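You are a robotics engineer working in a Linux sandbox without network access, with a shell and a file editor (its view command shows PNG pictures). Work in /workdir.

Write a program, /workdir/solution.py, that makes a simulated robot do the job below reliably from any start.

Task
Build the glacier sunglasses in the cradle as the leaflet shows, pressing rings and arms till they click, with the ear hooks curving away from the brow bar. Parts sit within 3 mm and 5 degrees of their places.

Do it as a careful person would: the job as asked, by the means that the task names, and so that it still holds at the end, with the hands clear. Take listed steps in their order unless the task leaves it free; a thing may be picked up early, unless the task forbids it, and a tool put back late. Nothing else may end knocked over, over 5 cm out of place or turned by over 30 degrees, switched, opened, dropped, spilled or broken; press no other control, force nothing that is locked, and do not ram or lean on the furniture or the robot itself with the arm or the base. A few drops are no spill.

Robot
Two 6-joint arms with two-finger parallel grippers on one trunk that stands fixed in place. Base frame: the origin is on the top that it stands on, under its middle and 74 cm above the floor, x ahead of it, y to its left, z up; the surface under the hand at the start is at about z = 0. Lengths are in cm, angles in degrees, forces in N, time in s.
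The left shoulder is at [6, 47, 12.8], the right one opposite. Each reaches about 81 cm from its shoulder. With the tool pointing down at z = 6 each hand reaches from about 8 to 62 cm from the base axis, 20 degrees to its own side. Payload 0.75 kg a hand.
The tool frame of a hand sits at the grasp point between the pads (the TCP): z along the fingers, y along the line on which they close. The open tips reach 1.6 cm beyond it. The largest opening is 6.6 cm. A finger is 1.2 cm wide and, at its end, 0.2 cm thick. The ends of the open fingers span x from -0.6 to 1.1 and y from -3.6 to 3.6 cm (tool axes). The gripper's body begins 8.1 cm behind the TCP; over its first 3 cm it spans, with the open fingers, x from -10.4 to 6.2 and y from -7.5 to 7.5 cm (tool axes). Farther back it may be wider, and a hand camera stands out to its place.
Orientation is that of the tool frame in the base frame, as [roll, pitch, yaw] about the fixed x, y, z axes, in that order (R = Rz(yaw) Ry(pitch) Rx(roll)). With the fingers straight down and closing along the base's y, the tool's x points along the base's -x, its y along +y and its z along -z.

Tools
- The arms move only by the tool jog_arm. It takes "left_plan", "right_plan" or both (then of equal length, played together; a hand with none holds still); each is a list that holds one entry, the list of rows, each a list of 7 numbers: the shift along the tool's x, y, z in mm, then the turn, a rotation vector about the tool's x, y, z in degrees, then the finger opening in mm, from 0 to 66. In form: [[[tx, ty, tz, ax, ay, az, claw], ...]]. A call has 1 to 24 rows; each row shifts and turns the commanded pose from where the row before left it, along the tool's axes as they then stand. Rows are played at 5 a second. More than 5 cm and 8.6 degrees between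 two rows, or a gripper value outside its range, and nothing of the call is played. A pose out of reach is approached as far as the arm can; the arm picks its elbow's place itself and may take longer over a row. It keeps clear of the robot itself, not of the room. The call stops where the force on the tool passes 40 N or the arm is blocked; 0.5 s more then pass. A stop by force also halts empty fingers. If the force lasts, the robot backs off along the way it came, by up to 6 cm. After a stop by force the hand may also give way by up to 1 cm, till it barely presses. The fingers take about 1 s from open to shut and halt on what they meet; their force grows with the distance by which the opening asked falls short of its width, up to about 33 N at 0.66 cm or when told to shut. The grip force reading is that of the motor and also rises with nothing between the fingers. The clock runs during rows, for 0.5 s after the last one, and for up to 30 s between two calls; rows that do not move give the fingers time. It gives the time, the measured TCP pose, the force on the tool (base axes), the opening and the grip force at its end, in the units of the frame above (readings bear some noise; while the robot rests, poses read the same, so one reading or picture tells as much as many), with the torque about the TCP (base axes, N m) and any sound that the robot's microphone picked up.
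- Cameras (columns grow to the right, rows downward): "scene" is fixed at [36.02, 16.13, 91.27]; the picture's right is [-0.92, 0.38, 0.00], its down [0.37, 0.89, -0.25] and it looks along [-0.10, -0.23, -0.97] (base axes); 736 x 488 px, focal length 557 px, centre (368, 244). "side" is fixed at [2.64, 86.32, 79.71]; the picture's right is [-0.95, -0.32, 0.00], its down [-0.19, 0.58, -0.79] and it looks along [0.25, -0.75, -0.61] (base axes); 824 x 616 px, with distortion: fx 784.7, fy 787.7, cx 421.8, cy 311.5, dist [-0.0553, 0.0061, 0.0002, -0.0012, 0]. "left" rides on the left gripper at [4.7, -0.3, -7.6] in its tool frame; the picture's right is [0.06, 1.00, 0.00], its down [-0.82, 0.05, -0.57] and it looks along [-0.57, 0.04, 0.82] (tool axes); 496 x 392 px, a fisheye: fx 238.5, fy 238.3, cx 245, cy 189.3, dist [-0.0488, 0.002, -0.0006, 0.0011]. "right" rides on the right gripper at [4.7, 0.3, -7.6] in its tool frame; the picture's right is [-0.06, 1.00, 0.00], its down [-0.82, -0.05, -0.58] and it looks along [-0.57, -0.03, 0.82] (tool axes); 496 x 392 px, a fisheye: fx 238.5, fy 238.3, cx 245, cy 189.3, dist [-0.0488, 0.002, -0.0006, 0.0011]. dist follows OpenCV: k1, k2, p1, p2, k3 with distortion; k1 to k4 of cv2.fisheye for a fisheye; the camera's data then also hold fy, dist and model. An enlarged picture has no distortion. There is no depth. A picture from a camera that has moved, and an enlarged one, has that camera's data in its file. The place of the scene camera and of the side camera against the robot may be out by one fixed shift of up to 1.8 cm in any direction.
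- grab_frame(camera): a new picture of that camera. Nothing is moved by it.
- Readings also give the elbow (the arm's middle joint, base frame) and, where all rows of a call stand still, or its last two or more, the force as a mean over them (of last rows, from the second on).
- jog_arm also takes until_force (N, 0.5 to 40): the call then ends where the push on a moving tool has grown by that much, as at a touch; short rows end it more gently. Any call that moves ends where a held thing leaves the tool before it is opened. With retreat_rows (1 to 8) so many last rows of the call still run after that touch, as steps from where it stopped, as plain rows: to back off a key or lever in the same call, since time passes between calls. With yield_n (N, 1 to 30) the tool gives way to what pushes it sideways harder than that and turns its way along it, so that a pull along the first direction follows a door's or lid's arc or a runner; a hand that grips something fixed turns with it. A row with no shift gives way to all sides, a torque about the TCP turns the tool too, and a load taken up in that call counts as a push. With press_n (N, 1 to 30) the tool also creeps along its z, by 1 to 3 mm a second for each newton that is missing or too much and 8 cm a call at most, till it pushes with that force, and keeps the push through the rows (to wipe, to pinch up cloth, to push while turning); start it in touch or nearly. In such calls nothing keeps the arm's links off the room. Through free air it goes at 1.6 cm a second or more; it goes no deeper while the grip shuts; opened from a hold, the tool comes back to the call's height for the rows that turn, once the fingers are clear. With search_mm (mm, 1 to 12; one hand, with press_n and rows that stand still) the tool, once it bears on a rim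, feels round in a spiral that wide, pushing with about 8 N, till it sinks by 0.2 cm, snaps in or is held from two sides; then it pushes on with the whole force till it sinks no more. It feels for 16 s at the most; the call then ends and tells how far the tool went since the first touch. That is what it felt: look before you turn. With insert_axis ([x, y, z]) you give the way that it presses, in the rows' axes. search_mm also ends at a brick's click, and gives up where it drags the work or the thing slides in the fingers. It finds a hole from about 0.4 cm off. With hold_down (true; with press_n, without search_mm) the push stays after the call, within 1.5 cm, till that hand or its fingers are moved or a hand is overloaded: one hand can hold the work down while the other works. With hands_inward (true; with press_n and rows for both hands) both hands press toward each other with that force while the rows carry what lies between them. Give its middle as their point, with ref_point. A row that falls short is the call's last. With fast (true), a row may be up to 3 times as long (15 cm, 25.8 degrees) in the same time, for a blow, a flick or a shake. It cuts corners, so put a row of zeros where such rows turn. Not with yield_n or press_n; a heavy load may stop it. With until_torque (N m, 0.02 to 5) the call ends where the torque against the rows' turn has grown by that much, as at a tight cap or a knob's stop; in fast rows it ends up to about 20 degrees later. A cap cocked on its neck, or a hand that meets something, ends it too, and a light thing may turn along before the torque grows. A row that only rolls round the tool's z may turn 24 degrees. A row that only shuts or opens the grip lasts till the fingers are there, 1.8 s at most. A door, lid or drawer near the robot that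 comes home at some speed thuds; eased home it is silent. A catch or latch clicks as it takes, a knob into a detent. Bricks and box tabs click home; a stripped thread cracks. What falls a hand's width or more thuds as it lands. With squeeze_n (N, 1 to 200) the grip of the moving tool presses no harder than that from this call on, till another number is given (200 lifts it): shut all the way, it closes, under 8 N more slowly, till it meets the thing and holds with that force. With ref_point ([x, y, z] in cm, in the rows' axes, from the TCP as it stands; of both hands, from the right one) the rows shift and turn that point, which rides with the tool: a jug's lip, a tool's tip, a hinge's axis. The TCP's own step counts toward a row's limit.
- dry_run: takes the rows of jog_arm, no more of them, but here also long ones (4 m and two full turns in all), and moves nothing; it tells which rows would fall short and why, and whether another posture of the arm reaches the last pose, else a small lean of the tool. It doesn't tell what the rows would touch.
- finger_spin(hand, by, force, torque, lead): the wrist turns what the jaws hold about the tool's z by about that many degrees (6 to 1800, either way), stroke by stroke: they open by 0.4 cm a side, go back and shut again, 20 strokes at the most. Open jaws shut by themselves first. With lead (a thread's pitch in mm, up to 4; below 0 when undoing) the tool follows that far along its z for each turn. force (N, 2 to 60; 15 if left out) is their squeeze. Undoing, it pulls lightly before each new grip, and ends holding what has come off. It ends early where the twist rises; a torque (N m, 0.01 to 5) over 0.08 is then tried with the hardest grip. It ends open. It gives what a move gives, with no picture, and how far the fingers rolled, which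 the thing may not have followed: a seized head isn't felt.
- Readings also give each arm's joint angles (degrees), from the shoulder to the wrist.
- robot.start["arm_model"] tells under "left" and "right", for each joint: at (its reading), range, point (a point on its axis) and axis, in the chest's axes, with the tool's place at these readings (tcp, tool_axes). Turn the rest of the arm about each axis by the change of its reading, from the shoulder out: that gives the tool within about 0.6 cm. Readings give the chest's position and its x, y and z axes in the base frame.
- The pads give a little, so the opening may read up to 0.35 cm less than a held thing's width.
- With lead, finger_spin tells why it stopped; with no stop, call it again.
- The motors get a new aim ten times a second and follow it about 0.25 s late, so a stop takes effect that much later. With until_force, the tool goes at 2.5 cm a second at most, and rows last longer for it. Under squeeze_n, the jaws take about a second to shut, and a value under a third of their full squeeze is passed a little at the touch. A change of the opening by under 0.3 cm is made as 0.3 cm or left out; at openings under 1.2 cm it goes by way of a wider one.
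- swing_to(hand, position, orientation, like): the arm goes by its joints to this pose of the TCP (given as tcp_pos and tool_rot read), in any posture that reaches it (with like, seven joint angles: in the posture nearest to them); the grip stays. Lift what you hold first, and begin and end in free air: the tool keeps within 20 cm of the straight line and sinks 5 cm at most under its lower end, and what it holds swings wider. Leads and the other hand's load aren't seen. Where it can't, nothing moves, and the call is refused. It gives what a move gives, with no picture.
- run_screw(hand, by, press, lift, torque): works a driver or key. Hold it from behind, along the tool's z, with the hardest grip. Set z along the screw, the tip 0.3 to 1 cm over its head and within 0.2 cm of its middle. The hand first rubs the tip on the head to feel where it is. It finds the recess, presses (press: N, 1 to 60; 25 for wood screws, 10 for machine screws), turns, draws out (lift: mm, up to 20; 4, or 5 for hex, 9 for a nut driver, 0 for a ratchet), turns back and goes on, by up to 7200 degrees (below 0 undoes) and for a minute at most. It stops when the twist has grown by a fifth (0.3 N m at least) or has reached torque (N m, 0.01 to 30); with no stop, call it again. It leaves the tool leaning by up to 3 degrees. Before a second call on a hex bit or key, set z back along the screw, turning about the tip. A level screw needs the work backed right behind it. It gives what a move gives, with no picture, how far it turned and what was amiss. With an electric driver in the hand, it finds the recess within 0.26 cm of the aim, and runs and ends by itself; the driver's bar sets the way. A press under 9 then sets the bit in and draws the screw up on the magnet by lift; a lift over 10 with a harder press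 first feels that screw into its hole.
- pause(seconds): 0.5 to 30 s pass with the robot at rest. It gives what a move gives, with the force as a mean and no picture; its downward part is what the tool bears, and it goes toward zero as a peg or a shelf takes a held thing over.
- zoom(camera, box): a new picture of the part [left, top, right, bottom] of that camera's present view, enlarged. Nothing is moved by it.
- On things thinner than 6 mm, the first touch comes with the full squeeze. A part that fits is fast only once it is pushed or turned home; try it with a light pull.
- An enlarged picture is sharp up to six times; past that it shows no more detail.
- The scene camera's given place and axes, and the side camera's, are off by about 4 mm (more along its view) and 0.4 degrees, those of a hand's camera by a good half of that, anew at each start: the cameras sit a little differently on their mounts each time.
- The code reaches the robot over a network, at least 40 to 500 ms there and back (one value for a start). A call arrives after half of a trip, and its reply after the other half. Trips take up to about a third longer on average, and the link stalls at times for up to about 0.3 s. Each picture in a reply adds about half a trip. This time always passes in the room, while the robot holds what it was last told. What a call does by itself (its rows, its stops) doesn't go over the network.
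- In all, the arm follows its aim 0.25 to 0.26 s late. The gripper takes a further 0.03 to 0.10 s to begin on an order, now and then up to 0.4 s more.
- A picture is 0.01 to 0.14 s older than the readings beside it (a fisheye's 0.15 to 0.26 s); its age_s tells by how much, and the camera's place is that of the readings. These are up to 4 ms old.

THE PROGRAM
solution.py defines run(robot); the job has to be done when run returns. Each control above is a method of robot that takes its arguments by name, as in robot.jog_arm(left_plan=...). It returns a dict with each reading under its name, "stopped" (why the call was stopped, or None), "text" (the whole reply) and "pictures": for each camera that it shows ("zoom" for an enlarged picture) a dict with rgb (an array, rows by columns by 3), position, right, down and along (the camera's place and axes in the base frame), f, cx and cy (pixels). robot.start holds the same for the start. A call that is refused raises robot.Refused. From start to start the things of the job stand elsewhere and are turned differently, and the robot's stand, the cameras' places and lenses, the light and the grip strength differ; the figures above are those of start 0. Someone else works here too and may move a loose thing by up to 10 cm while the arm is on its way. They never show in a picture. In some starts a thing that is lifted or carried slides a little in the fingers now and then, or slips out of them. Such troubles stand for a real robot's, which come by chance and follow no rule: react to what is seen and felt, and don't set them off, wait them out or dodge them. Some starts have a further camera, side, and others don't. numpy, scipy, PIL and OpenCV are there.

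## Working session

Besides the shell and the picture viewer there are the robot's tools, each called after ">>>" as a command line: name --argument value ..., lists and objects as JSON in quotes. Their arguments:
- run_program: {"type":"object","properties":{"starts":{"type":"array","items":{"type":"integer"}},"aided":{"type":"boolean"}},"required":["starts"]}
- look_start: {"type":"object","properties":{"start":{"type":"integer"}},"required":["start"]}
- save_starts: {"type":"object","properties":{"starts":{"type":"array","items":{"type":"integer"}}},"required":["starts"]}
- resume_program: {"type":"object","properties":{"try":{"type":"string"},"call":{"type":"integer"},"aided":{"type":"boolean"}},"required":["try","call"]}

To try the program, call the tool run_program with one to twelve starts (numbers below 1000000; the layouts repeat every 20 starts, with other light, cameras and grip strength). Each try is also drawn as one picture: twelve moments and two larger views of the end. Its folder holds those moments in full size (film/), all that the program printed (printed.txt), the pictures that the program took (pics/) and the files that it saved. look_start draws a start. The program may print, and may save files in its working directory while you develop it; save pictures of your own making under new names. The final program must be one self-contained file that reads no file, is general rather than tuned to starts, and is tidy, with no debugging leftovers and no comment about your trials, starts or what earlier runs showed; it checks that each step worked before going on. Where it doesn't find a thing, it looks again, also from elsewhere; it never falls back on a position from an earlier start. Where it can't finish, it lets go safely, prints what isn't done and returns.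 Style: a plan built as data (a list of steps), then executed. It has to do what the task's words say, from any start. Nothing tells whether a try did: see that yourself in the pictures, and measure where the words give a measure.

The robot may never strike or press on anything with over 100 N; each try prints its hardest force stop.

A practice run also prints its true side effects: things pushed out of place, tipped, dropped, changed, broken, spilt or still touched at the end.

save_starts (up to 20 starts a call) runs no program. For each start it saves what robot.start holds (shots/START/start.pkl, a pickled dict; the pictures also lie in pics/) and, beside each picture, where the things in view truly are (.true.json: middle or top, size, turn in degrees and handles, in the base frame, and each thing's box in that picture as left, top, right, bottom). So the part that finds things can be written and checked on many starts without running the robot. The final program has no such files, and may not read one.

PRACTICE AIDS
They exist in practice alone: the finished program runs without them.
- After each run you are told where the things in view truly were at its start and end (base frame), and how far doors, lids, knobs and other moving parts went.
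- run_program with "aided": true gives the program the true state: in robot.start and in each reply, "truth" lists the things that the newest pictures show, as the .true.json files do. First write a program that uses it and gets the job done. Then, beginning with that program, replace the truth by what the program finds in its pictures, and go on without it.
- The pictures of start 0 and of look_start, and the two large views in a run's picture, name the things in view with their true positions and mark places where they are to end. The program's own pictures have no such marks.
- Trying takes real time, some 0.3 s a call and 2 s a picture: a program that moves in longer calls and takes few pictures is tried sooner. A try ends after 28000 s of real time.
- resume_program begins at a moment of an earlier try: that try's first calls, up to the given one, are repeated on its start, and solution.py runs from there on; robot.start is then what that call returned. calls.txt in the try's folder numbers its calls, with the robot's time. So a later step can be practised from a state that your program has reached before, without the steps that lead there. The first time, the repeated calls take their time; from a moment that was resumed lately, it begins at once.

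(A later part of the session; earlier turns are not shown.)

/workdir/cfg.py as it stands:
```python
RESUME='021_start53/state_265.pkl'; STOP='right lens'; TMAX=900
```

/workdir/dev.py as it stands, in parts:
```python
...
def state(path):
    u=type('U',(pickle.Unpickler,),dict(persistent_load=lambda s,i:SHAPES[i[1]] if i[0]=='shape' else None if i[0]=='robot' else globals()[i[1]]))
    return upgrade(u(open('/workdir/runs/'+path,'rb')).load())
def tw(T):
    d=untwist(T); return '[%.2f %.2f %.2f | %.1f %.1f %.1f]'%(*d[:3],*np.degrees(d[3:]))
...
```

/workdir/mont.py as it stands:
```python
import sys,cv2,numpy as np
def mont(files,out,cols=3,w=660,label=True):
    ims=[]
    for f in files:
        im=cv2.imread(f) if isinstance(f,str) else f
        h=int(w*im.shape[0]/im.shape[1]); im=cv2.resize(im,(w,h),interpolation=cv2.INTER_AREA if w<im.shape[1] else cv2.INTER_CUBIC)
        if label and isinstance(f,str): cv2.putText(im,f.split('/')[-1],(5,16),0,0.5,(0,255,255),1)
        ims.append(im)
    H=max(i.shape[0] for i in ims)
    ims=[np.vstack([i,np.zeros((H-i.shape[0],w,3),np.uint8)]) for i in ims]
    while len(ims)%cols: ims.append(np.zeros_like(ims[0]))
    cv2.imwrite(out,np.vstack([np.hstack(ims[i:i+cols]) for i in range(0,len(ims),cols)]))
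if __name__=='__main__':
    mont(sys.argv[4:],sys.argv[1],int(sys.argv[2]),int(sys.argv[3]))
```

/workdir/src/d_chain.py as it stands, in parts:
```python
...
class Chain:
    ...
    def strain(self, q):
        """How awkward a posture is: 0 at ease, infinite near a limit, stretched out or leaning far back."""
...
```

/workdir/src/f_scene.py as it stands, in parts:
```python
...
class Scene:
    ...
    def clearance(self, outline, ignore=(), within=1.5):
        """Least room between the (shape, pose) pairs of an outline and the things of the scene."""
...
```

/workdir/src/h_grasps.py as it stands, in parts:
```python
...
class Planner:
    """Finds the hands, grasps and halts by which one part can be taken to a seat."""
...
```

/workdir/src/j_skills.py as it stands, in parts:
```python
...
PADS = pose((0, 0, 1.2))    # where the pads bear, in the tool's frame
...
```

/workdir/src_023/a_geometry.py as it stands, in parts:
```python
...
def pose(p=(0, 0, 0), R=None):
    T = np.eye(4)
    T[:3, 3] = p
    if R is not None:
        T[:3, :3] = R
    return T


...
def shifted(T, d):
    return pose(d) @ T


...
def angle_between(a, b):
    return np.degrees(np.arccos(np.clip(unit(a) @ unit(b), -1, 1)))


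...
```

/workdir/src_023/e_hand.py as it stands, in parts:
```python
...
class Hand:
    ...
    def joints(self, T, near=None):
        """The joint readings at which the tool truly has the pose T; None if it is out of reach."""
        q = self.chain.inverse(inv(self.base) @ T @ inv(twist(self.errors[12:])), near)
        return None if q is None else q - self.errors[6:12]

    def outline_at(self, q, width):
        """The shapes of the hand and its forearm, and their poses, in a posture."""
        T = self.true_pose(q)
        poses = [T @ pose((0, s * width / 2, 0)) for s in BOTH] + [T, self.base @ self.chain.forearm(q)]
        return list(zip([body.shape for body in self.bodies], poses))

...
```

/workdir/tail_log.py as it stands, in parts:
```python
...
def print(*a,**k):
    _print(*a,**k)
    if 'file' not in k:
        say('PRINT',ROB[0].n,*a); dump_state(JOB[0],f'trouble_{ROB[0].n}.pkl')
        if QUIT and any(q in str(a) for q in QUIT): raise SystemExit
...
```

```bash
cd /workdir && cat src/i_*.py src/f_*.py
```

```text
# ---------------------------------------------------------------------------
# Finding things whose places are not known, by their colours and silhouettes
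# ---------------------------------------------------------------------------

GROUNDS = {'table': 0.0, 'wood': BOARD_TOP, 'mat': MAT_TOP}
LIGHTS = np.array([0.5, 0.65, 0.82, 1.0, 1.25])
BENCH = np.array([(-21, -42), (17, 42)])    # the corners of the part of the table that is searched


def grid(us, vs):
    return np.stack(np.meshgrid(us, vs), axis=-1).astype(float)


def wood_on(shot, ground):
    """For points of the table's plane: 0.5 where the picture shows wood, -0.5 where not, 0 where it is dark."""
    uv = shot.pixels(np.dstack([ground, np.full(ground.shape[:2], BOARD_TOP)]))
    logs = np.log(shot.colours(uv) + DARK)
    lit = shot.shows(uv) & (np.abs(ground - (30, 0)) < (25, 45)).all(2)
    if not lit.any():
        return np.zeros(lit.shape)
    lit &= logs.mean(2) > np.percentile(logs.mean(2)[lit], 80) - 0.9
    warmth = logs[..., 0] - logs[..., 2]
    return (np.clip((warmth - np.percentile(warmth[lit], 30)) / 0.4, 0, 1) - 0.5) * lit


def board_in(shots):
    """The board's pose in the base frame, by matching its plan to the wood that the pictures show."""
    xs, ys = np.arange(0, 61), np.arange(-50, 51)
    wood = sum(wood_on(shot, grid(xs, ys)) for shot in shots)
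    best = -np.inf, None
    for yaw in range(-60, 61, 2):
        x, y = np.moveaxis(grid(*2 * [np.arange(-34, 35)]) @ turn(Z, yaw)[:2, :2], 2, 0)
        off_board = np.maximum(np.abs(x - 2.5) - 10, np.abs(y) - 27)
        off_wood = np.maximum(off_board, np.minimum(4.5 - np.abs(x), 9 - np.abs(y)))
        plan = np.clip(-off_wood, -1, 1) * np.clip(4 - off_board, 0, 1)
        match = cv2.filter2D(wood, -1, plan, borderType=cv2.BORDER_CONSTANT)
        row, column = np.unravel_index(match.argmax(), match.shape)
        if match.max() > best[0]:
            best = match.max(), pose((xs[column], ys[row], 0), turn(Z, yaw))
    return best[1]


def misfit(logs, material):
    """How unlike a material the log colours are, in the light and with the sheen that suit best."""
    colour = np.array(COLOURS[material])
    sheens = [0] if material in GROUNDS else [0, 0.1 * colour.max(), 0.25 * colour.max()]
    d = logs[:, None] - np.log([light * colour + sheen + DARK for light in LIGHTS for sheen in sheens])
    brighter = d.mean(2, keepdims=True)
    return (((d - brighter) / 0.08) ** 2 + (brighter / 0.4) ** 2).sum(2).min(1)


class Evidence:
    """For each cell of a picture, from -1 to 1: whether a material lies where bare ground is expected."""

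    def __init__(self, shot, material, bodies, cell):
        self.shot, self.cell = shot, cell
        columns, rows = shot.size // cell
        colours = cv2.resize(shot.rgb[:rows * cell, :columns * cell], (columns, rows), interpolation=cv2.INTER_AREA)
        uv = ((grid(range(columns), range(rows)) + 0.5) * cell - 0.5).reshape(-1, 2)
        depth, _, expected = shot.cast(bodies + shot.screens, uv)
        self.hits = apply(shot.camera.T, shot.rays(uv) * np.minimum(depth, 1e3)[:, None])
        bare = np.any([(expected == MATERIALS.index(m)) & (np.abs(self.hits[:, 2] - z) < 0.01)
                       for m, z in GROUNDS.items()], axis=0) & shot.shows(uv)
        bare = cv2.erode(bare.reshape(rows, columns).astype(np.uint8), np.ones((3, 3))).ravel() > 0
        self.map = np.zeros((rows, columns), np.float32)
        if bare.any():
            colours = colours.reshape(-1, 3)[bare] + 1
            colours *= np.median(np.array([*COLOURS.values()])[expected[bare]] / colours, axis=0)
            logs = np.log(colours + DARK)
            rivals = [m for m in (*GROUNDS, 'yellow', 'brown', 'red', 'grey', 'glass') if m != material]
            odds = np.min([misfit(logs, m) for m in rivals], axis=0).clip(max=40) - misfit(logs, material)
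            self.map.ravel()[bare] = np.clip(odds / 4, -1, 1)

    def patches(self):
        """Area (square cm) and middle of each patch of the material on the bench."""
        count, labels = cv2.connectedComponents(cv2.dilate((self.map > 0.5).astype(np.uint8), np.ones((3, 3))))
        eye, found = self.shot.camera.T[:3, 3], []
        for k in range(1, count):
            hits = self.hits[((labels == k) & (self.map > 0.5)).ravel()]
            middle = hits.mean(0)
            if ((middle[:2] > BENCH[0]) & (middle[:2] < BENCH[1])).all():
                area = len(hits) * (self.cell * np.linalg.norm(middle - eye) / self.shot.f[0]) ** 2
                found.append((area, middle + 0.8 * unit(eye - middle)))
        return found

    def under(self, clouds, grain):
        """For each cloud of points, the evidence (square cm) within its silhouette."""
        pixels = grain * self.shot.f[0] / np.linalg.norm(clouds[0, 0] - self.shot.camera.T[:3, 3])
        size = np.maximum(np.array(self.map.shape[::-1]) * self.cell / pixels, 4).astype(int)
        coarse = np.pad(cv2.resize(self.map, size, interpolation=cv2.INTER_AREA), 1)
        at = (self.shot.pixels(clouds) + 0.5) * size / self.cell / self.map.shape[::-1]
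        at = np.clip(at + 1, 0, size + 1).astype(int)
        cells = np.sort(at[..., 1] * coarse.shape[1] + at[..., 0], axis=1)
        return (coarse.ravel()[cells] * (np.diff(cells, axis=1, prepend=-1) > 0)).sum(1) * grain ** 2


def filling(shape, random, count=700):
    """Points spread through a shape, and the grain at which they cover it."""
    P = shape.middle + shape.half * random.uniform(-1, 1, (20000, 3))
    P = P[shape.distance(P, 0.01) < 0]
    return P[:count] - shape.middle, (8 * shape.half.prod() * len(P) / 20000 / 300) ** (1 / 3)


def guesses(part, evidences, around, spread, lean):
    """(Evidence, pose) for the part near a point, the best first: random poses, each bettered by small changes."""
    random = np.random.default_rng(0)
    points, grain = filling(part.shape, random)

    def scores(R, at):
        clouds = np.einsum('nij,kj->nki', R, points) + at[:, None]
        sunk = np.maximum(floor_height(at) - clouds[..., 2].min(1), 0)
        return sum(evidence.under(clouds, grain) for evidence in evidences) - 3 * sunk

    found = []
    for rest in RESTS[part.name]:
        R = Rotation.from_rotvec(random.uniform(0, 2 * np.pi, (1500, 1)) * Z).as_matrix() @ rest
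        at = around + random.normal(0, spread, (1500, 3))
        at[:, 2] = floor_height(at) - (points @ rest[2]).min() + random.choice([0, 0, 0, 1, 2], 1500)
        R = Rotation.from_rotvec(random.normal(0, lean, (1500, 3))).as_matrix() @ R
        best = np.argsort(-scores(R, at))[:10]
        R, at = R[best], at[best]
        for size in np.geomspace(1, 0.15, 12):
            change = size * random.normal(0, (0.4, 0.4, 0.25, 0.07, 0.07, 0.25), (10, 24, 6))
            change[:, 0] = 0
            R = Rotation.from_rotvec(change[..., 3:].reshape(-1, 3)).as_matrix() @ np.repeat(R, 24, axis=0)
            at = (at[:, None] + change[..., :3]).reshape(-1, 3)
            score = scores(R, at)
            best = score.reshape(10, 24).argmax(1) + 24 * np.arange(10)
            R, at, score = R[best], at[best], score[best]
        found += [(s, pose(p - r @ part.shape.middle, r)) for s, r, p in zip(score, R, at)]
    return sorted(found, key=lambda guess: -guess[0])


def distinct(poses):
    """The first few poses that are turned well away from one another."""
    kept = []
    for T in poses:
        alike = [gap(T, other)[1] for other in kept if angle_between(T[:3, 2], other[:3, 2]) < 40]
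        if len(kept) < 6 and len(alike) < 2 and min(alike, default=180) > 30:
            kept.append(T)
    return kept


def floor_height(at):
    """Height of the cradle, the board or the bare table under points."""
    board = SHAPES['board']
    on_board = (np.abs(at[..., :2] - board.middle[:2]) < board.half[:2]).all(-1)
    return np.maximum(BOARD_TOP * on_board, MAT_TOP * (np.abs(at[..., :2]) < (4.5, 9)).all(-1))


def fallen(part):
    """The pose of a part that has come straight down."""
    return shifted(part.T, min(0, floor_height(part.middle) + 1.2 - apply(part.T, part.shape.corners)[:, 2].min()) * Z)


def lookout(hand, x, y, yaw, lean, distance):
    """A pose of the left hand that points at (x, y) on the table, or its mirror image for the right."""
    side = 1 if hand.side == 'left' else -1
    return backed(pose((x, side * y, 0), tool_axes(side * yaw, lean)), distance)


HOME = (-4, 27, -35, 10, 21)
LOOKOUTS = [(7, 12, -15, 20, 24), (4, 8, -65, 30, 24), (-12, 14, -30, 0, 26), (5, 26, -10, 15, 24)]


def post(scene, hand, place=HOME):
    """Send an empty hand to its home or to a lookout."""
    T = lookout(hand, *place)
    if hand.held is None and np.greater(gap(hand.tool.T, T), (2.5, 10)).any():
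        travel(scene, hand, T)
        set_opening(hand, WIDEST)


def find_board(scene):
    """Tie both hands to the board: roughly by the fixed camera, then each by its own."""
    for attempt, place in enumerate(LOOKOUTS):
        pictures = [scene.robot.grab_frame(camera=name)['pictures'][name]
                    for name in ('scene', 'left', 'right')[:3 if attempt else 1]]
        board = board_in([Shot(picture, Body('camera', None, camera_pose(picture))) for picture in pictures])
        for hand in scene.hands:
            hand.anchor(board)
        scene.look(scene.hands)
        if all([scene.look([hand]).sees(scene.board, 0.45, 50) for hand in scene.hands]):
            return
        for hand in scene.hands:
            travel(scene, hand, lookout(hand, *place[:-1], 30))
    raise Trouble('the board is not to be seen')


def calibrate(scene, hand):
    """Find how the camera sits on the hand, by the fingers that it sees."""
    camera, views, fits = hand.camera, [], []
    for opening in (WIDEST, 1.6):
        set_opening(hand, opening)
        scene.rest()
        fingers = [Body(finger.name, finger.shape, finger.local, hand.tool) for finger in hand.fingers]
        views.append((hand.shot(hand.tool.T[:3, 3], 5), fingers))
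    set_opening(hand, WIDEST)
    for start in [camera.local @ pose((x, 0, z)) for x in (0, 0.35, -0.35) for z in (0, 0.6, -0.6, 1.2, -1.2)]:
        camera.local, shares = start, []
        for play, (shot, fingers) in zip((0.2, 0.03), views):
            camera.loosen(play, play, afresh=not shares)
            shares += map(fit([shot], fingers, [camera], spacing=5).share, fingers)
        fits.append((np.mean(shares), camera.local))
    share, camera.local = max(fits, key=lambda found: found[0])
    if share < 0.5:
        raise Trouble(f'the {hand.side} camera does not show the fingers')


def span(part):
    """Radius within which a part is looked at."""
    return np.linalg.norm(part.shape.half) + 1


def views_of(scene, focus, size):
    """Pictures of a place from two sides."""
    shots, sights = [], []
    for hand in sorted(2 * scene.hands, key=lambda h: np.linalg.norm(lookout(h, *HOME)[:3, 3] - focus)):
        if len(shots) < 2 and hand.held is None:
            post(scene, hand.partner)
            T = vantage(scene, hand, focus, size=size, unlike=sights)
            if T is not None:
                travel(scene, hand, T)
                set_opening(hand, WIDEST)
                scene.look([hand])
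                shots.append(scene.freeze(scene.look([hand], focus, size + 2).shots[-1]))
                sights.append(unit(focus - hand.camera.T[:3, 3]))
    return shots


def examine(scene, part, focus, hints=()):
    """Look closely at a place and give the part the pose that fits best there. Gives the pictures, if one fits."""
    shots = views_of(scene, focus, span(part) - 1)
    scene.forget(part)
    if not shots:
        return None
    known = scene.fixtures + scene.parts
    evidences = [Evidence(shot, MATERIALS[part.shape.material[0]], known, 3) for shot in shots]
    part.put(hints[0] if hints else pose(focus - part.shape.middle))
    for lean in (0, 0.3, 0.6):
        poses = distinct(T for _, T in guesses(part, evidences, focus, 0.8 + lean, lean))
        flipped = part.T @ part.pivot @ pose(R=OVERTURNED) @ inv(part.pivot)
        seen = refit(shots, known + scene.riders(part), part, hints[1:], poses + [flipped] * (lean > 0))
        if seen.overall > 0.75 or not seen.hits:
            break
    twin = any(other.name == part.name and np.linalg.norm(other.middle - part.middle) < 0.3 for other in known)
    if seen.hits < 30 or seen.overall < 0.6 or twin:
        return None
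    part.loosen(0.05, 0.5)
    scene.parts += scene.riders(part)
    return shots


def search(scene, part, hints=()):
    """Find a part: first at the poses hinted at, then anywhere on the bench, from one lookout after another.

    Gives close pictures of it.
    """
    if part.missed > 1:
        scene.forget(part)
    close = hints and examine(scene, part, apply(hints[0], part.shape.middle), hints)
    if close:
        return close
    for place, lean in zip(LOOKOUTS, (0, 0.5, 0.2, 0.5)):
        for hand in scene.hands:
            post(scene, hand, place)
        shots, known = map(scene.freeze, scene.look(scene.hands).shots), scene.fixtures + scene.parts
        evidences = [Evidence(shot, MATERIALS[part.shape.material[0]], known, 1) for shot in shots]
        seeds = []
        for area, at in sorted((patch for e in evidences for patch in e.patches()), key=lambda patch: -patch[0]):
            if area > 0.3 and len(seeds) < 5 and all(np.linalg.norm(at - seed) > span(part) - 1 for seed in seeds):
                seeds.append(at)
        finds = [guesses(part, evidences, seed, 0.25 * span(part), lean)[0] for seed in seeds]
        for score, T in sorted(finds, key=lambda find: -find[0])[:3]:
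            close = score > 0.5 and examine(scene, part, apply(T, part.shape.middle))
            if close:
                return close
    raise Trouble(f'a {part.name} is not to be found')
# ---------------------------------------------------------------------------
# The scene: what stands where, kept up to date by looking
# ---------------------------------------------------------------------------

# Room (cm) that each piece of a hand keeps from things, beyond what a move asks for.
SLACK = {SHAPES['palm']: 0.6, SHAPES['forearm']: 1.5}
HANDS_APART = 2.0


def separation(a, A, b, B, within):
    """Distance between the shapes a and b at the poses A and B, at most within."""
    V = inv(B) @ A
    if (np.abs(apply(V, a.middle) - b.middle) > b.half + np.abs(V[:3, :3]) @ a.half + within).any():
        return within
    return min(b.distance(apply(V, a.points), within).min(), a.distance(apply(inv(V), b.points), within).min())


class Scene:
    def __init__(self, robot, kinds):
        self.robot = robot
        self.hands = [Hand(robot, side) for side in ('left', 'right')]
        for hand, partner in zip(self.hands, self.hands[::-1]):
            hand.partner = partner
        self.board, self.table = Body('board', SHAPES['board']), Body('table', SHAPES['table'], matched=False)
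        self.fixtures = [self.board, self.table, Body('leaflet', SHAPES['leaflet'], matched=False)]
        self.cradle = Body('cradle', SHAPES['cradle'], freedom=LEVEL)
        self.stock = [Body(kind, SHAPES[kind]) for kind in kinds]
        self.parts = []     # the cradle, and those of the stock whose places are known
        self.ghosts = {}    # where the others were last believed to be, to keep clear of

    def bodies(self):
        return self.fixtures + self.parts + [body for hand in self.hands for body in hand.bodies]

    def holder(self, part):
        return next((hand for hand in self.hands if part.parent is hand.tool), None)

    def riders(self, part):
        """A part and all that sits on it."""
        return [other for other in self.stock if part in other.lineage()]

    def forget(self, part):
        for other in self.riders(part):
            if other in self.parts:
                self.parts.remove(other)
                self.ghosts[other] = Body(other.name, other.shape, other.T)

    def rest(self):
        self.hands[0].take_in(self.robot.pause(seconds=0.5))

    def look(self, hands, focus=None, radius=None):
        """Take a whole picture with each hand, and an enlarged one of the focus, and fit to them all."""
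        self.rest()
        shots = [(hand, hand.shot()) for hand in hands]
        return self.study(shots + [(hand, hand.shot(focus, radius)) for hand in hands if focus is not None])

    def freeze(self, shot):
        """Keep a picture for later use, with its camera and the hands as they stand now."""
        shot.camera = Body('camera', None, shot.camera.T)
        shot.screens = [Body(body.name, body.shape, body.T) for hand in self.hands for body in hand.bodies]
        return shot

    def study(self, shots):
        """Fit to (hand, shot) pairs; what fits badly is given more play and fitted again."""
        hands = [hand for hand in self.hands if any(hand is h for h, _ in shots)]
        free = [hand.tool for hand in hands] + self.parts
        for part in set(self.parts) - {self.cradle}:
            part.loosen(0.01, 0.15)
        kept = [(part.local, part.doubt) for part in self.parts]
        best, poor = None, []
        for widen in (0, 1, 3):
            for part, (local, doubt) in zip(self.parts, kept):
                part.local, part.doubt = local, doubt
                if part in poor:
                    part.loosen(0.12 * widen, 2.5 * widen)
            for hand in hands:
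                if self.board in poor:
                    hand.doubt[12:, 12:] += np.diag(2 * widen * REST_SPREAD) ** 2
                hand.expect()
            result = fit([shot for _, shot in shots], self.bodies(), free)
            if best is None or result.hits > 1.04 * best[0].hits:
                best = result, [(body.local, body.doubt) for body in free], [hand.doubt.copy() for hand in hands]
            poor = [body for body, n in best[0].sought.items()
                    if n >= 25 and best[0].share(body) < 0.55 and body is not self.cradle]
            if not poor:
                break
        result, poses, doubts = best
        trusted = result.hits >= 30 and result.overall >= 0.4
        for body, (local, doubt) in zip(free, poses) if trusted else zip(self.parts, kept):
            body.local, body.doubt = local, doubt
        for hand, doubt in zip(hands, doubts):
            hand.doubt = doubt
            hand.learn() if trusted else hand.expect()
        for part in self.parts:
            if trusted and result.sought[part] >= 15:
                part.missed = part.missed + 1 if result.share(part) < 0.3 else 0
        return result if trusted else Fit(result.shots)

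    def jolt(self, size=1):
        """Allow for the board and the cradle having slid under a touch."""
        self.cradle.loosen(0.04 * size, 0.2 * size)
        for hand in self.hands:
            A = adjoint(inv(hand.base)) * np.r_[0.08, 0.08, 0, 0, 0, np.radians(0.2)] * size
            hand.doubt[:6, :6] += A @ A.T

    def in_sight(self, eye, focus, size, bodies):
        """Whether nothing hides what lies within size of the focus."""
        targets = focus + 0.6 * size * np.vstack([np.zeros(3), np.eye(3), -np.eye(3)[:2]])
        distance = np.linalg.norm(focus - eye)
        for body in bodies:
            V = inv(body.T)
            if body.shape.cast(apply(V, eye), unit(targets - eye) @ V[:3, :3].T)[0].min() < distance - 3 * size:
                return False
        return True

    def clearance(self, outline, ignore=(), within=1.5):
        """Least room between the (shape, pose) pairs of an outline and the things of the scene."""
        least = within
        ghosts = [ghost for part, ghost in self.ghosts.items() if part not in self.parts]
        for body in self.fixtures + self.parts + ghosts:
            if body not in ignore and all(other.name != 'tool' for other in body.lineage()):
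                B = body.T
                for shape, T in outline:
                    slack = SLACK.get(shape, 0)
                    least = min(least, separation(shape, T, body.shape, B, within + slack) - slack)
        return least

    def vacant(self, part, T):
        """Whether a part that is put on the table at the pose T keeps away from everything else."""
        return self.clearance([(part.shape, T)], [part, self.table]) > 0.8

    def room(self, hand, q, width=None, within=1.5):
        """Least room around a hand and what it holds, in a posture."""
        outline = hand.outline_at(q, hand.width if width is None else width)
        moved = hand.true_pose(q) @ inv(hand.tool.T)
        outline += [(part.shape, moved @ part.T) for part in self.parts if hand.tool in part.lineage()]
        least = self.clearance(outline, (), within)
        for body in hand.partner.bodies + [part for part in self.parts if hand.partner.tool in part.lineage()]:
            for shape, T in outline:
                least = min(least, separation(shape, T, body.shape, body.T, within + HANDS_APART) - HANDS_APART)
        return least
```

```bash
cd /workdir && cat an43.py tail_dev.py tail_log.py replay.py x_trouble.py; ls runs/023_start64 | head -30; ls runs
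```

```text
from dev import *
import sys,time,glob,re
def show(path,name,goals=None):
    job=state(path); sc=job.scene; step=[s for s in PLAN if s.name==name][0]
    parts=[job.parts[name]] if name in job.parts else [p for p in sc.stock if p.name==step.kind and p not in job.parts.values()]
    for part in parts:
        t=time.time(); P=Planner(sc,part); g=dict.fromkeys(job.seats(step),0.) if goals is None else dict.fromkeys(P.halts(),0.); r=P.first_leg(g,sc.holder(part))
        _g=lambda g:'%sw%.1f/%.0f z%.1f'%('nip' if g.feel else '',g.width,angle_between(g.pose[:3,2],-Z),(g.pose@PADS)[2,3])
        print(path,name,'NONE' if r.hand is None else f'{r.cost:.1f} {r.hand.side} {_g(r.grasp)} '+('goal' if r.end in g else 'meet '+_g(r.end.grasp) if isinstance(r.end,Meeting) else 'halt '+tw(r.end.at())),'%.0fs'%(time.time()-t),flush=True)
def at(run,name):
    n=re.findall(r'#### '+name+r' @(\d+)',open(f'runs/{run}/dev.txt').read())[0]; return f'{run}/state_{n}.pkl'
if __name__=='__main__':
    show('023_start64/state_530.pkl','left arm'); show('023_start65/state_685.pkl','right arm'); show('023_start71/state_604.pkl','right arm'); show('023_start67/state_784.pkl','right hook')
    for run in ('018_start23','018_start27','018_start31','018_start33','018_start38','018_start39','021_start53'): show(at(run,'left shield'),'left shield')
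# ---- development harness (never part of the final program) ----
import pickle,os,io,time,traceback
np.set_printoptions(precision=2,suppress=True,linewidth=160)
class Recorder:
    def __init__(s,robot): s.r=robot; s.start=robot.start; s.Refused=robot.Refused; s.n=0; s.forces=[]; s.t=robot.start.get('t',0); s.f=open('replies.pkl','wb'); pickle.dump(robot.start,s.f)
    def __getattr__(s,name):
        def call(**kw):
            r=getattr(s.r,name)(**kw); s.n+=1; s.t=r.get('t',s.t); s.last=r; s.truth=r.get('truth',s.__dict__.get('truth'))
            if name=='jog_arm': s.forces.append({h:r[h+'_ft_force'][2] for h in('left','right')})
            slim=dict(r,pictures={k:{a:b for a,b in p.items() if a!='rgb'} for k,p in r.get('pictures',{}).items()})
            pickle.dump((name,kw,slim),s.f); s.f.flush(); return r
        return call
class Saver(pickle.Pickler):
    def persistent_id(s,o):
        if isinstance(o,Shape): return ('shape',[k for k,v in SHAPES.items() if v is o][0])
        if type(o).__name__ in('Recorder','Replay'): return ('robot',)
        if isinstance(o,type) and globals().get(o.__name__) is o and o.__name__ in MINE: return ('class',o.__name__)
        if callable(o) and getattr(o,'__globals__',None) is globals(): return ('class',o.__name__)
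MINE=('Body','Hand','Scene','Chain','Grasp','Step','Job','Seat','Shot','Meeting','Leg','Fit')
def dump_state(o,path):
    with open(path,'wb') as f: Saver(f).dump(o)
def load_state(path,robot):
    u=type('U',(pickle.Unpickler,),dict(persistent_load=lambda s,i:SHAPES[i[1]] if i[0]=='shape' else robot if i[0]=='robot' else globals()[i[1]]))
    return upgrade(u(open(path,'rb')).load())
def overlay(shot,F=None,k=1,bodies=None):
    im=np.ascontiguousarray(shot.rgb[:,:,::-1]).astype(np.uint8)
    im=cv2.resize(im,None,fx=k,fy=k,interpolation=cv2.INTER_CUBIC) if k!=1 else im
    pt=lambda a:(int(((a[0]+.5)*k-.5)*16),int(((a[1]+.5)*k-.5)*16))
    for b in F or []:
        if not b.matched: continue
        sm=outline_samples(shot,b,F,9)
        if not len(sm['P']): continue
        uv=shot.pixels(apply(b.T,sm['P'])); miss=np.nan_to_num(find_edges(shot,uv,sm['normal'],sm['weights'],np.full(len(uv),4.)),nan=1e3)
        for a,m in zip(uv,miss): cv2.circle(im,pt(a),20,(0,255,0) if abs(m)<1.5 else (255,0,255) if abs(m)<500 else (0,0,255),-1,cv2.LINE_AA,4)
    for b in bodies or []:
        V=inv(shot.camera.T)@b.T; e=b.shape.outline(inv(V)[:3,3])
        for i,j,_ in e:
            Q=apply(V,np.linspace(b.shape.corners[i],b.shape.corners[j],8))
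            if (Q[:,2]>.3).all(): cv2.polylines(im,[np.clip([pt(a) for a in shot.project(Q)],-1e6,1e6).astype(np.int32)],False,(255,255,0),1,cv2.LINE_AA,4)
    return im
def tw(T):
    d=untwist(T); return '[%.2f %.2f %.2f | %.1f %.1f %.1f]'%(*d[:3],*np.degrees(d[3:]))
LOG=[None]
def say(*a):
    if LOG[0] is None: LOG[0]=open('dev.txt','w')
    print(*a,file=LOG[0],flush=True)
_study=Scene.study
def study(self,shots):
    before=[h.tool.T for h,_ in shots]; t=time.process_time(); F=_study(self,shots); n=self.robot.n
    os.makedirs('fits',exist_ok=True)
    for k,(h,s) in enumerate(shots): cv2.imwrite(f'fits/{n:04d}_{k}.jpg',overlay(s,self.bodies()),[1,88])
    seen={id(h):(h,b) for (h,_),b in zip(shots,before)}
    say(f'  look@{n} t={self.robot.t:.0f} {time.process_time()-t:.1f}s',*[h.side[0]+tw(inv(b)@h.tool.T) for h,b in seen.values()],' '.join(f'{b.name[:2]}{F.found.get(b,0)}/{k}' for b,k in F.sought.items() if k>9))
    self.last=[(s.rgb.astype(np.uint8),s.f,s.centre,s.fisheye,s.camera.T) for _,s in shots]; return F
Scene.study=study

NAMES={'glacier frame':'frame','dark lens':'lens','lens ring':'ring','temple arm':'arm','side shield':'shield','ear hook':'hook'}
def true_of(robot,part):
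    tr=robot.__dict__.get('truth') or []; c=[t for t in tr if t['name']=='frame cradle']
    if c: robot.origin=np.array([*c[0]['centre'][:2],0]); robot.yaw=c[0]['yaw']+90
    o=robot.__dict__.get('origin'); L=[t for t in tr if NAMES.get(t['name'])==part.name]
    if o is None or not L: return ''
    R=turn(Z,-robot.yaw); t=min(L,key=lambda t:np.linalg.norm(R@(t['centre']-o)-part.middle))
    c=R@(t['centre']-o); f=lambda v:' '.join('%.1f'%x for x in v)
    return f"TRUE {f(c)} yaw {t['yaw']+90-robot.yaw:.0f} tilt {t.get('tilt')} ERR {f(part.middle-c)}"

def upgrade(job):
    sc=job.scene
    if not hasattr(sc,'cradle'):
        sc.cradle=Body('cradle',SHAPES['cradle'],freedom=np.array([1,1,0.02,0.02,0.02,1])); sc.cradle.loosen(.1,.5); sc.parts.insert(0,sc.cradle); job.parts['cradle']=sc.cradle; job.setbacks=Counter()
        f=job.parts.get('frame')
        if f and f.parent is sc.board: f.parent=sc.cradle
    sc.table=sc.fixtures[1]
    if not hasattr(sc,'ghosts'): sc.ghosts={}; sc.cradle.freedom=LEVEL
    for p in sc.stock:
        if np.shape(p.freedom)==(6,) and np.allclose(p.freedom,LEVEL): p.freedom=LEVEL
    return job
# ---- logging + resume (dev only) ----
def _wrap(name,pre=None,post_=None,owner=None):
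    G=globals(); f=getattr(owner,name) if owner else G[name]
    def g(*a,**k):
        if pre: say(f'{name}@{ROB[0].n}',pre(*a,**k))
        r=f(*a,**k)
        if post_: say(f' ={name}@{ROB[0].n}',post_(r,*a,**k))
        return r
    g.__name__=name
    setattr(owner,name,g) if owner else G.__setitem__(name,g)
ROB=[None]; JOB=[None]
def _g(g): return '%sw%.1f/%.0f'%('nip' if g.feel else '',g.width,angle_between(g.pose[:3,2],-Z))
def _off(part,seat): return tw(inv(seat.at())@part.T)
def _F(hand): return 'F%.0f w%.2f c%d'%(hand.push,hand.width,hand.clicks)
_wrap('first_leg',None,lambda r,s,goals,holder=None:'NONE' if r.hand is None else f'{s.part.name} {r.cost:.1f} {r.hand.side} {_g(r.grasp)} '+('goal' if r.end in goals else 'meet '+_g(r.end.grasp) if isinstance(r.end,Meeting) else 'halt '+tw(r.end.at())),Planner)
_wrap('grip',lambda sc,h,p,g:f'{p.name} {tw(p.T)}',lambda r,sc,h,p,g:f'{tw(inv(g.pose)@inv(p.local))} {_F(h)}')
_wrap('behold',None,lambda r,sc,hs,p,*a:f'{p.name} {tw(inv(PADS)@p.local@p.pivot if sc.holder(p) else p.local)} {true_of(sc.robot,p)}')
_wrap('line_up',None,lambda r,sc,h,s:f'{len(r)} {_off(h.held,s)}')
_wrap('gauge',None,lambda r,sc,hs,p:f'{p.name} {tw(p.local)} {true_of(sc.robot,p)}')
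_wrap('true_up',lambda sc,p,s:p.name)
_wrap('pull_out',lambda *a:'',lambda *a:'')
_wrap('calibrate',None,lambda r,sc,h:str(h.camera.local[:3,3]))
_wrap('press',None,lambda r,h,w,c:f'{r} {_F(h)} peak {ROB[0].peak(h):.0f}')
_wrap('advance',None,lambda r,h,w,d,*a,**k:f'{w[2]:.1f} {d:.2f} {r} {_F(h)}')
_wrap('examine',lambda sc,p,f,*a:f'{p.name} {f}',lambda r,sc,p,f,*a:f'{bool(r)} {tw(p.T)} {true_of(sc.robot,p)}')
_wrap('search',lambda sc,p,*a:f'{p.name} missed {p.missed}')
_wrap('let_go',lambda sc,h,*a:h.side+' '+_F(h))
_ease=ease
def ease(hand):
    _ease(hand)
    if hand.held: say(' =ease',tw(hand.held.T),_F(hand))
_wrap('set_aside',lambda sc,h,*a:h.side)
_wrap('pass_on',lambda sc,h,m:h.side)
_wrap('inspect',lambda s:'',lambda r,s:''.join(f'\nFINAL {k} {tw(p.local)} {true_of(ROB[0],p)}' for k,p in s.parts.items() if k!='cradle'),Job)
Recorder.peak=lambda s,h:max(f[h.side] for f in s.forces[-4:])
_refit=refit
def refit(shots,bodies,part,*a):
    T=part.T; t=time.process_time(); F=_refit(shots,bodies,part,*a)
    say('    refit',part.name,tw(inv(T)@part.T),f'{F.hits} {F.overall:.2f} {time.process_time()-t:.1f}s',true_of(ROB[0],part)); return F
_print=print
def print(*a,**k):
    _print(*a,**k)
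    if 'file' not in k:
        say('PRINT',ROB[0].n,*a); dump_state(JOB[0],f'trouble_{ROB[0].n}.pkl')
        if QUIT and any(q in str(a) for q in QUIT): raise SystemExit
_travel=travel
def travel(scene,hand,T):
    JOB[0].goal=(hand.side,T); _travel(scene,hand,T)
_do=Job.do
def do(self,step):
    r=ROB[0]; dump_state(self,f'state_{r.n}.pkl'); say(f'#### {step.name} @{r.n} t={r.t:.0f}')
    if step.name==STOP or r.t>TMAX: raise SystemExit
    HOOK(self,step); _do(self,step)
    say('DONE',step.name,tw(self.parts[step.name].local),true_of(r,self.parts[step.name]))
Job.do=do
_init=Job.__init__
def init(self,robot):
    JOB[0]=self
    if robot.t>1 and RESUME:
        self.__dict__.update(load_state('/workdir/runs/'+RESUME,robot).__dict__); robot.n=int(re.findall(r'\d+',RESUME)[-1])
    else: _init(self,robot)
    PLAN[:]=[s for s in PLAN if not any(k in s.name for k in SKIP)]
Job.__init__=init
_run=run
def run(robot):
    robot=ROB[0]=Recorder(robot)
    try: _run(robot)
    except SystemExit: pass
    except Exception: print(traceback.format_exc())
RESUME=None; SKIP=(); STOP=None; QUIT=(); TMAX=4200; HOOK=lambda job,step:None
"""replay.py RUN N END : run the present code on recorded replies from state_N"""
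import sys,os,glob,pickle
os.chdir('/workdir')
src=''.join(open(f).read()+'\n' for f in sorted(glob.glob('/workdir/src/[a-z]_*.py')))+open('tail_dev.py').read()+open('tail_log.py').read()
import dev
run_,N,END=sys.argv[1],int(sys.argv[2]),int(sys.argv[3])
R,F=dev.pictures(run_)
class Fake:
    Refused=ValueError
    def __init__(s): s.n=N; s.start=dict(R[0],t=5) if N else R[0]
    def __getattr__(s,name):
        def call(**kw):
            while True:
                s.n+=1
                if s.n>END: raise SystemExit
                if R[s.n][0]==name: break
                if R[s.n][0]!='jog_arm':
                    if name=='jog_arm': s.n-=1; return s.last
                    print('diverged',s.n,name,R[s.n][0]); raise SystemExit
            r=R[s.n][2]
            if name in('zoom','grab_frame'):
                k=list(r['pictures'])[0]; r=dict(r,pictures={k:dict(r['pictures'][k],rgb=dev.cv2.imread('/workdir/'+F[s.n])[:,:,::-1])})
            else: s.last=r
            return r
        return call
exec(src)
RESUME=f'{run_}/state_{N}.pkl'
os.makedirs('/tmp/replay',exist_ok=True); os.chdir('/tmp/replay')
if len(sys.argv)>4: exec(open('/workdir/'+sys.argv[4]).read())
run(Fake())
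RESUME=f'{run_}/trouble_{N}.pkl'
_ns=Job.next_step; _first=[1]
def ns(self):
    if _first: _first.pop(); self.recover()
    return _ns(self)
Job.next_step=ns
calls.txt
dev.txt
film
film.png
fits
pics
printed.txt
replies.pkl
solution.py
state_101.pkl
state_171.pkl
state_266.pkl
state_309.pkl
state_393.pkl
state_437.pkl
state_530.pkl
state_545.pkl
state_560.pkl
state_575.pkl
state_590.pkl
state_605.pkl
state_620.pkl
state_635.pkl
state_650.pkl
trouble_249.pkl
trouble_376.pkl
trouble_479.pkl
trouble_530.pkl
trouble_545.pkl
trouble_560.pkl
002_start10
003_start10
004_start10
004_start12
004_start13
005_start12
006_start9
007_start10
007_start12
008_start10
008_start13
009_start10
010_start1
010_start2
010_start3
010_start4
011_start10
011_start8
012_start10
013_start10
014_start0
014_start10
014_start3
014_start7
015_start0
015_start1
015_start11
015_start13
015_start18
015_start2
015_start4
015_start5
015_start6
015_start9
016_start1
017_start1
018_start20
018_start21
018_start22
018_start23
018_start26
018_start27
018_start28
018_start31
018_start33
018_start37
018_start38
018_start39
019_start22
020_start22
021_start41
021_start42
021_start44
021_start45
021_start49
021_start50
021_start52
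021_start53
021_start54
021_start55
021_start56
021_start57
022_start53
023_start60
023_start61
023_start62
023_start63
023_start64
023_start65
023_start66
023_start67
023_start68
023_start69
023_start70
023_start71
```

```bash
cd /workdir && : > cfg.py && cat > an44.py <<'EOF'
from dev import *
job=state('023_start64/state_530.pkl'); sc=job.scene; part=job.parts['left arm']
print(tw(part.T), part.middle, part in sc.parts)
P=Planner(sc,part)
import collections
for hand,g in P.holds:
    T=part.T@g.pose
    if T[2,2]<-0.45:
        q=hand.joints(shifted(T,0.25*g.feel*Z))
        st=hand.chain.strain(q)
        room=sc.clearance(hand.outline_at(q,g.opening),[part],0.8) if np.isfinite(st) else None
        print(hand.side,'nip' if g.feel else 'pin',g.width,(g.pose@PADS)[:3,3].round(1),'down %.0f'%angle_between(T[:3,2],-Z),'st %.1f'%st,room)
EOF
python an44.py | head -60; grep -n "PRINT\|examine\|refit" runs/023_start64/dev.txt | tail -22 | cut -c1-200
```

```text
[1.29 6.94 4.30 | 2.9 107.5 1.7] [6.773 6.909 2.572] True
left pin 0.39 [0.4 0.  4. ] down 56 st inf None
right pin 0.39 [0.4 0.  4. ] down 56 st inf None
249:PRINT 575 left arm: no grasp brings the arm to its place
251:examine@576 arm [0.69 7.15 8.88]
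256:    refit arm [0.45 -0.27 0.98 | -4.4 108.0 -3.1] 58 0.85 1.1s TRUE 6.7 6.9 2.5 yaw 0 tilt 107 ERR 0.0 -0.1 -0.1
257: =examine@590 True [1.22 6.85 4.12 | -4.2 107.0 -3.6] TRUE 6.7 6.9 2.5 yaw 0 tilt 107 ERR 0.0 -0.1 -0.1
260:PRINT 590 left arm: no grasp brings the arm to its place
262:examine@591 arm [0.68 7.15 8.89]
267:    refit arm [0.46 -0.26 0.99 | -4.6 108.4 -3.3] 52 0.79 1.0s TRUE 6.7 6.9 2.5 yaw 0 tilt 107 ERR 0.0 -0.1 -0.1
268: =examine@605 True [1.22 6.86 4.15 | -4.3 107.4 -3.8] TRUE 6.7 6.9 2.5 yaw 0 tilt 107 ERR 0.0 -0.1 -0.1
271:PRINT 605 left arm: no grasp brings the arm to its place
273:examine@606 arm [0.67 7.15 8.89]
278:    refit arm [0.45 -0.27 0.96 | -4.6 107.9 -3.2] 56 0.82 1.1s TRUE 6.7 6.9 2.5 yaw 0 tilt 107 ERR 0.0 -0.1 -0.1
279: =examine@620 True [1.22 6.86 4.11 | -4.4 106.8 -3.8] TRUE 6.7 6.9 2.5 yaw 0 tilt 107 ERR 0.0 -0.1 -0.1
282:PRINT 620 left arm: no grasp brings the arm to its place
284:examine@621 arm [0.66 7.16 8.89]
289:    refit arm [0.44 -0.27 0.99 | -4.3 108.5 -3.1] 53 0.80 1.1s TRUE 6.7 6.9 2.5 yaw 0 tilt 107 ERR -0.0 -0.1 -0.1
290: =examine@635 True [1.20 6.87 4.14 | -4.1 107.4 -3.7] TRUE 6.7 6.9 2.5 yaw 0 tilt 107 ERR -0.0 -0.1 -0.1
293:PRINT 635 left arm: no grasp brings the arm to its place
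295:examine@636 arm [0.65 7.16 8.89]
300:    refit arm [0.43 -0.28 0.98 | -4.4 108.5 -3.0] 50 0.79 1.2s TRUE 6.7 6.9 2.5 yaw 0 tilt 107 ERR -0.0 -0.1 -0.1
301: =examine@650 True [1.19 6.86 4.14 | -4.1 107.1 -3.6] TRUE 6.7 6.9 2.5 yaw 0 tilt 107 ERR -0.0 -0.1 -0.1
304:PRINT 650 left arm: no grasp brings the arm to its place
305:PRINT 653 Not done: left arm, right arm.
```

```bash
cd /workdir && timeout 500 python replay.py 023_start63 612 651 | tail -5; grep -v "advance" /tmp/replay/dev.txt | cut -c1-220 | tail -20
```

```text
  File "<string>", line 1732, in behold
  File "<string>", line 884, in look
  File "<string>", line 791, in shot
KeyError: 'right'

#### left ring @612 t=5
 =first_leg@612 ring 0.9 right w5.3/24 goal
 =first_leg@612 ring 1.0 right w5.3/24 goal
 =first_leg@612 ring 0.9 right w5.3/24 goal
grip@615 ring [-2.03 -13.53 1.61 | 0.0 0.1 -0.4]
PRINT 619 Traceback (most recent call last):
  File "<string>", line 2418, in run
  File "<string>", line 2258, in run
  File "<string>", line 2404, in do
  File "<string>", line 2200, in do
  File "<string>", line 2168, in carry
  File "<string>", line 2357, in g
  File "<string>", line 1780, in grip
  File "<string>", line 1765, in come_round
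  File "<string>", line 2357, in g
  File "<string>", line 1732, in behold
  File "<string>", line 884, in look
  File "<string>", line 791, in shot
KeyError: 'right'
```

```bash
cd /workdir && cat cfg_drop.py | head -40; grep -n "####\|PRINT" runs/023_start63/dev.txt | cut -c1-160 | tail -22; grep -n "####\|PRINT" runs/023_start61/dev.txt | cut -c1-160 | head -20
```

```text
N_=int(re.findall(r'start(\d+)',os.getcwd())[-1]) if 'start' in os.getcwd() else 60
KIND_,WHEN_=[('ring','a'),('ring','b'),('ring','c'),('arm','a'),('arm','b'),('arm','c'),('hook','a'),('hook','b'),('hook','c'),('shield','b'),('shield','c'),('arm','c')][(N_-60)%12]
SKIP={'ring':('arm','shield','hook'),'arm':('ring','shield','hook'),'hook':('ring','shield'),'shield':('ring','hook')}[KIND_]
TMAX=3000
ARMED_=[False,False]; RND_=np.random.default_rng(N_); OFF_=set()
def HOOK(job,step):
    if step.name==('right ' if N_%2 else 'left ')+KIND_ and not ARMED_[1]: ARMED_[:]=True,True
def drop_(hand,when):
    if ARMED_[0] and when==WHEN_ and hand.held:
        ARMED_[0]=False; say('DROP',when,tw(hand.held.T))
        hand.play([hand.aim]*2,hand.width+1.0); hand.play([hand.aim]*2,0); check(hand,None)
_ex=extricate
def extricate(scene,hand): _ex(scene,hand); drop_(hand,'a')
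_wa=watchers
def watchers(scene,hand,focus): drop_(hand,'b'); return _wa(scene,hand,focus)
_tr=travel
def travel(scene,hand,T):
    if ARMED_[0] and WHEN_=='c' and hand.held:
        qs=sum(find_way(scene,hand,hand.joints(T)),[]); qs=qs[:max(1,int(len(qs)*RND_.uniform(.35,.8)))]
        hand.play([shifted(hand.chain.forward(q),SAG*Z) for q in qs]); drop_(hand,'c')
    _tr(scene,hand,T)
_carry=Job.carry
def carry(self,part,goals,enter):
    if part.name=='lens' and part not in OFF_ and next(iter(goals)).host.name=='frame':
        OFF_.add(part); d=turn(Z,RND_.uniform(0,360))@X*RND_.choice([.2,.25,.3,.4,.55]); say('OFFSET',d)
        goals={replace(s,local=shifted(s.local,d)):c for s,c in goals.items()}
    _carry(self,part,goals,enter)
Job.carry=carry
69:#### left lens @178 t=273
84:PRINT 205 left lens: the lens slipped out of the left hand
102:#### left lens @252 t=392
136:PRINT 348 left lens: the lens is not in its place
145:#### left lens @367 t=601
159:#### right lens @407 t=680
189:PRINT 476 right lens: the lens is not in its place
198:#### right lens @494 t=818
212:#### left arm @538 t=909
245:#### right arm @612 t=1025
258:PRINT 651 right arm: the arm is not where it was
260:PRINT 653 right arm: the left hand was stopped: stopped in row 13 (left hand): the force on the tool passed its limit at 49 N (the readings are from after t
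262:PRINT 655 right arm: the left hand was stopped: stopped in row 4 (left hand): the force on the tool passed its limit at 45 N (the readings are from after th
264:PRINT 657 right arm: the left hand was stopped: stopped in row 3 (left hand): the force on the tool passed its limit at 45 N (the readings are from after th
266:PRINT 659 right arm: the left hand was stopped: stopped in row 3 (left hand): the force on the tool passed its limit at 46 N (the readings are from after th
268:PRINT 661 right arm: the left hand was stopped: stopped in row 3 (left hand): the force on the tool passed its limit at 45 N (the readings are from after th
270:PRINT 663 right arm: the left hand was stopped: stopped in row 3 (left hand): the force on the tool passed its limit at 46 N (the readings are from after th
272:PRINT 665 right arm: the left hand was stopped: stopped in row 3 (left hand): the force on the tool passed its limit at 47 N (the readings are from after th
274:PRINT 667 right arm: the left hand was stopped: stopped in row 3 (left hand): the force on the tool passed its limit at 48 N (the readings are from after th
276:PRINT 669 right arm: the left hand was stopped: stopped in row 3 (left hand): the force on the tool passed its limit at 49 N (the readings are from after th
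278:PRINT 671 The hands could not be taken away: the left hand was stopped: stopped in row 3 (left hand): the force on the tool passed its limit at 46 N (the re
279:PRINT 671 Not done: right arm.
38:#### frame @113 t=201
73:#### left lens @200 t=390
119:PRINT 334 left lens: something holds the right hand down
123:PRINT 354 left lens: something holds the left hand down
125:PRINT 361 left lens: something holds the left hand down
127:PRINT 368 left lens: something holds the left hand down
129:PRINT 375 left lens: something holds the left hand down
131:PRINT 382 left lens: something holds the left hand down
133:PRINT 389 left lens: something holds the left hand down
135:PRINT 396 left lens: something holds the left hand down
137:PRINT 403 left lens: something holds the left hand down
139:PRINT 410 left lens: something holds the left hand down
141:PRINT 417 The hands could not be taken away: something holds the left hand down
142:PRINT 417 Not done: frame, left lens, right lens, left ring, right ring.
```

```bash
cd /workdir && echo "SKIP=('ring','shield','hook')" > x3.py && timeout 500 python replay.py 023_start63 612 653 x3.py | tail -5; grep -v "advance" /tmp/replay/dev.txt | cut -c1-220 | tail -14; echo; sed -n 245,259p runs/023_start63/dev.txt | cut -c1-220; echo; sed -n 100,124p runs/023_start61/dev.txt | grep -v advance | cut -c1-200
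```

```text
right arm: something holds the left hand down
right arm: the left hand was stopped: stopped in row 13 (left hand): the force on the tool passed its limit at 49 N (the readings are from after the stop); the commanded pose is now the measured one
#### right arm @612 t=5
 =first_leg@612 arm 0.3 left w0.4/15 goal
grip@614 arm [9.70 -3.05 0.62 | -1.5 0.1 -0.9]
  look@622 t=1045 0.4s l[0.37 -0.10 -0.06 | -0.0 0.2 0.1] bo74/79 cr139/141 ar75/77 ho11/11 fr33/35 sh28/29 sh13/16
 =behold@622 arm [9.72 -3.00 0.63 | -1.2 -0.2 -1.0] TRUE 9.7 -2.8 6.4 yaw 0 tilt 1 ERR 0.0 -0.1 -0.0
  look@629 t=1059 0.4s l[0.01 -0.01 -0.00 | -0.0 -0.0 -0.0] bo66/73 cr135/135 ar84/87 sh29/30 sh23/25
 =behold@629 arm [9.75 -3.01 0.66 | -1.2 -0.5 -2.3] TRUE 9.7 -2.8 6.4 yaw 0 tilt 1 ERR -0.0 -0.1 0.0
 =grip@638 [-0.12 -0.01 -0.03 | 0.0 -0.3 -0.0] F4 w0.32 c1
  look@649 t=1098 0.9s l[0.02 -0.00 -0.00 | -0.0 0.2 -0.0] bo75/75 cr67/67 ar29/113 sh34/34 sh24/31
    refit arm [0.47 0.08 -3.04 | 1.0 -6.9 -0.1] 42 0.78 0.9s TRUE 9.7 -2.8 6.4 yaw -2 tilt 1 ERR -0.2 -0.1 0.6
 =behold@649 arm [0.93 0.03 2.98 | -0.9 -7.0 0.4] TRUE 9.7 -2.8 6.4 yaw -2 tilt 1 ERR -0.2 -0.1 0.6
PRINT 656 right arm: something holds the left hand down
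PRINT 658 right arm: the left hand was stopped: stopped in row 13 (left hand): the force on the tool passed its limit at 49 N (the readings are from after the stop); the commanded pose is now the measured one

#### right arm @612 t=1025
 =first_leg@612 arm 0.3 left w0.4/15 goal
grip@614 arm [9.70 -3.05 0.62 | -1.5 0.1 -0.9]
  look@622 t=1045 0.4s l[0.37 -0.10 -0.06 | -0.0 0.2 0.1] bo74/79 cr139/141 ar75/77 ho11/11 fr33/35 sh28/29 sh13/16
 =behold@622 arm [9.72 -3.00 0.63 | -1.2 -0.2 -1.0] TRUE 9.7 -2.8 6.4 yaw 0 tilt 1 ERR 0.0 -0.1 -0.0
  look@629 t=1059 0.4s l[0.01 -0.01 -0.00 | -0.0 -0.0 -0.0] bo66/73 cr135/135 ar84/87 sh29/30 sh23/25
 =behold@629 arm [9.75 -3.01 0.66 | -1.2 -0.5 -2.3] TRUE 9.7 -2.8 6.4 yaw 0 tilt 1 ERR -0.0 -0.1 0.0
 =advance@636 -1.0 0.27 True F4 w1.76 c1
 =grip@638 [-0.12 -0.01 -0.03 | 0.0 -0.3 -0.0] F4 w0.32 c1
 =advance@646 1.0 3.30 True F-6 w0.32 c1
DROP a [9.85 -2.90 4.20 | -1.4 -0.6 -2.0]
  look@651 t=1098 1.1s l[0.02 -0.00 -0.00 | -0.0 0.2 -0.0] bo75/75 cr66/66 ar29/113 sh34/34 sh24/31
    refit arm [0.09 0.02 0.07 | 0.4 -3.7 0.1] 30 0.27 0.6s TRUE 9.7 -2.8 6.4 yaw -2 tilt 1 ERR -0.3 -0.0 3.8
PRINT 651 right arm: the arm is not where it was
set_aside@652 left

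  look@284 t=528 0.9s l[0.02 -0.01 0.00 | 0.0 0.0 -0.1] r[-0.00 -0.01 -0.00 | 0.0 0.0 -0.0] bo123/130 cr253/268 le12/14 le44/45 ar9/11 fr211/238 sh16/16 ri51/71 ri34/36
 =behold@284 frame [0.02 -0.02 -0.04 | -1.6 -0.2 1.2] TRUE -3.5 0.8 7.1 yaw -1 tilt 1 ERR -0.0 -0.0 0.1
  look@293 t=540 1.0s l[0.02 -0.02 0.01 | -0.1 -0.0 0.1] r[0.00 -0.01 0.02 | 0.1 0.0 -0.0] bo128/137 cr282/286 le24/36 le38/39 fr160/192 ri62/74 ri42/43 sh13/13
 =behold@293 frame [0.01 -0.02 -0.05 | -1.2 0.4 0.3] TRUE -3.2 0.0 6.9 yaw 0 tilt 2 ERR -0.1 0.0 0.1
 =pull_out@293 
 =first_leg@293 NONE
set_aside@293 left
 =ease [-11.76 6.09 0.59 | -1.0 -0.6 -52.1] F-1 w4.40 c0
let_go@304 left F-1 w4.40 c0
set_aside@312 right
 =ease [-14.96 -0.21 4.01 | -6.5 -0.8 48.7] F4 w0.88 c0
let_go@323 right F4 w0.88 c0
PRINT 334 left lens: something holds the right hand down
PRINT 354 left lens: something holds the left hand down
```

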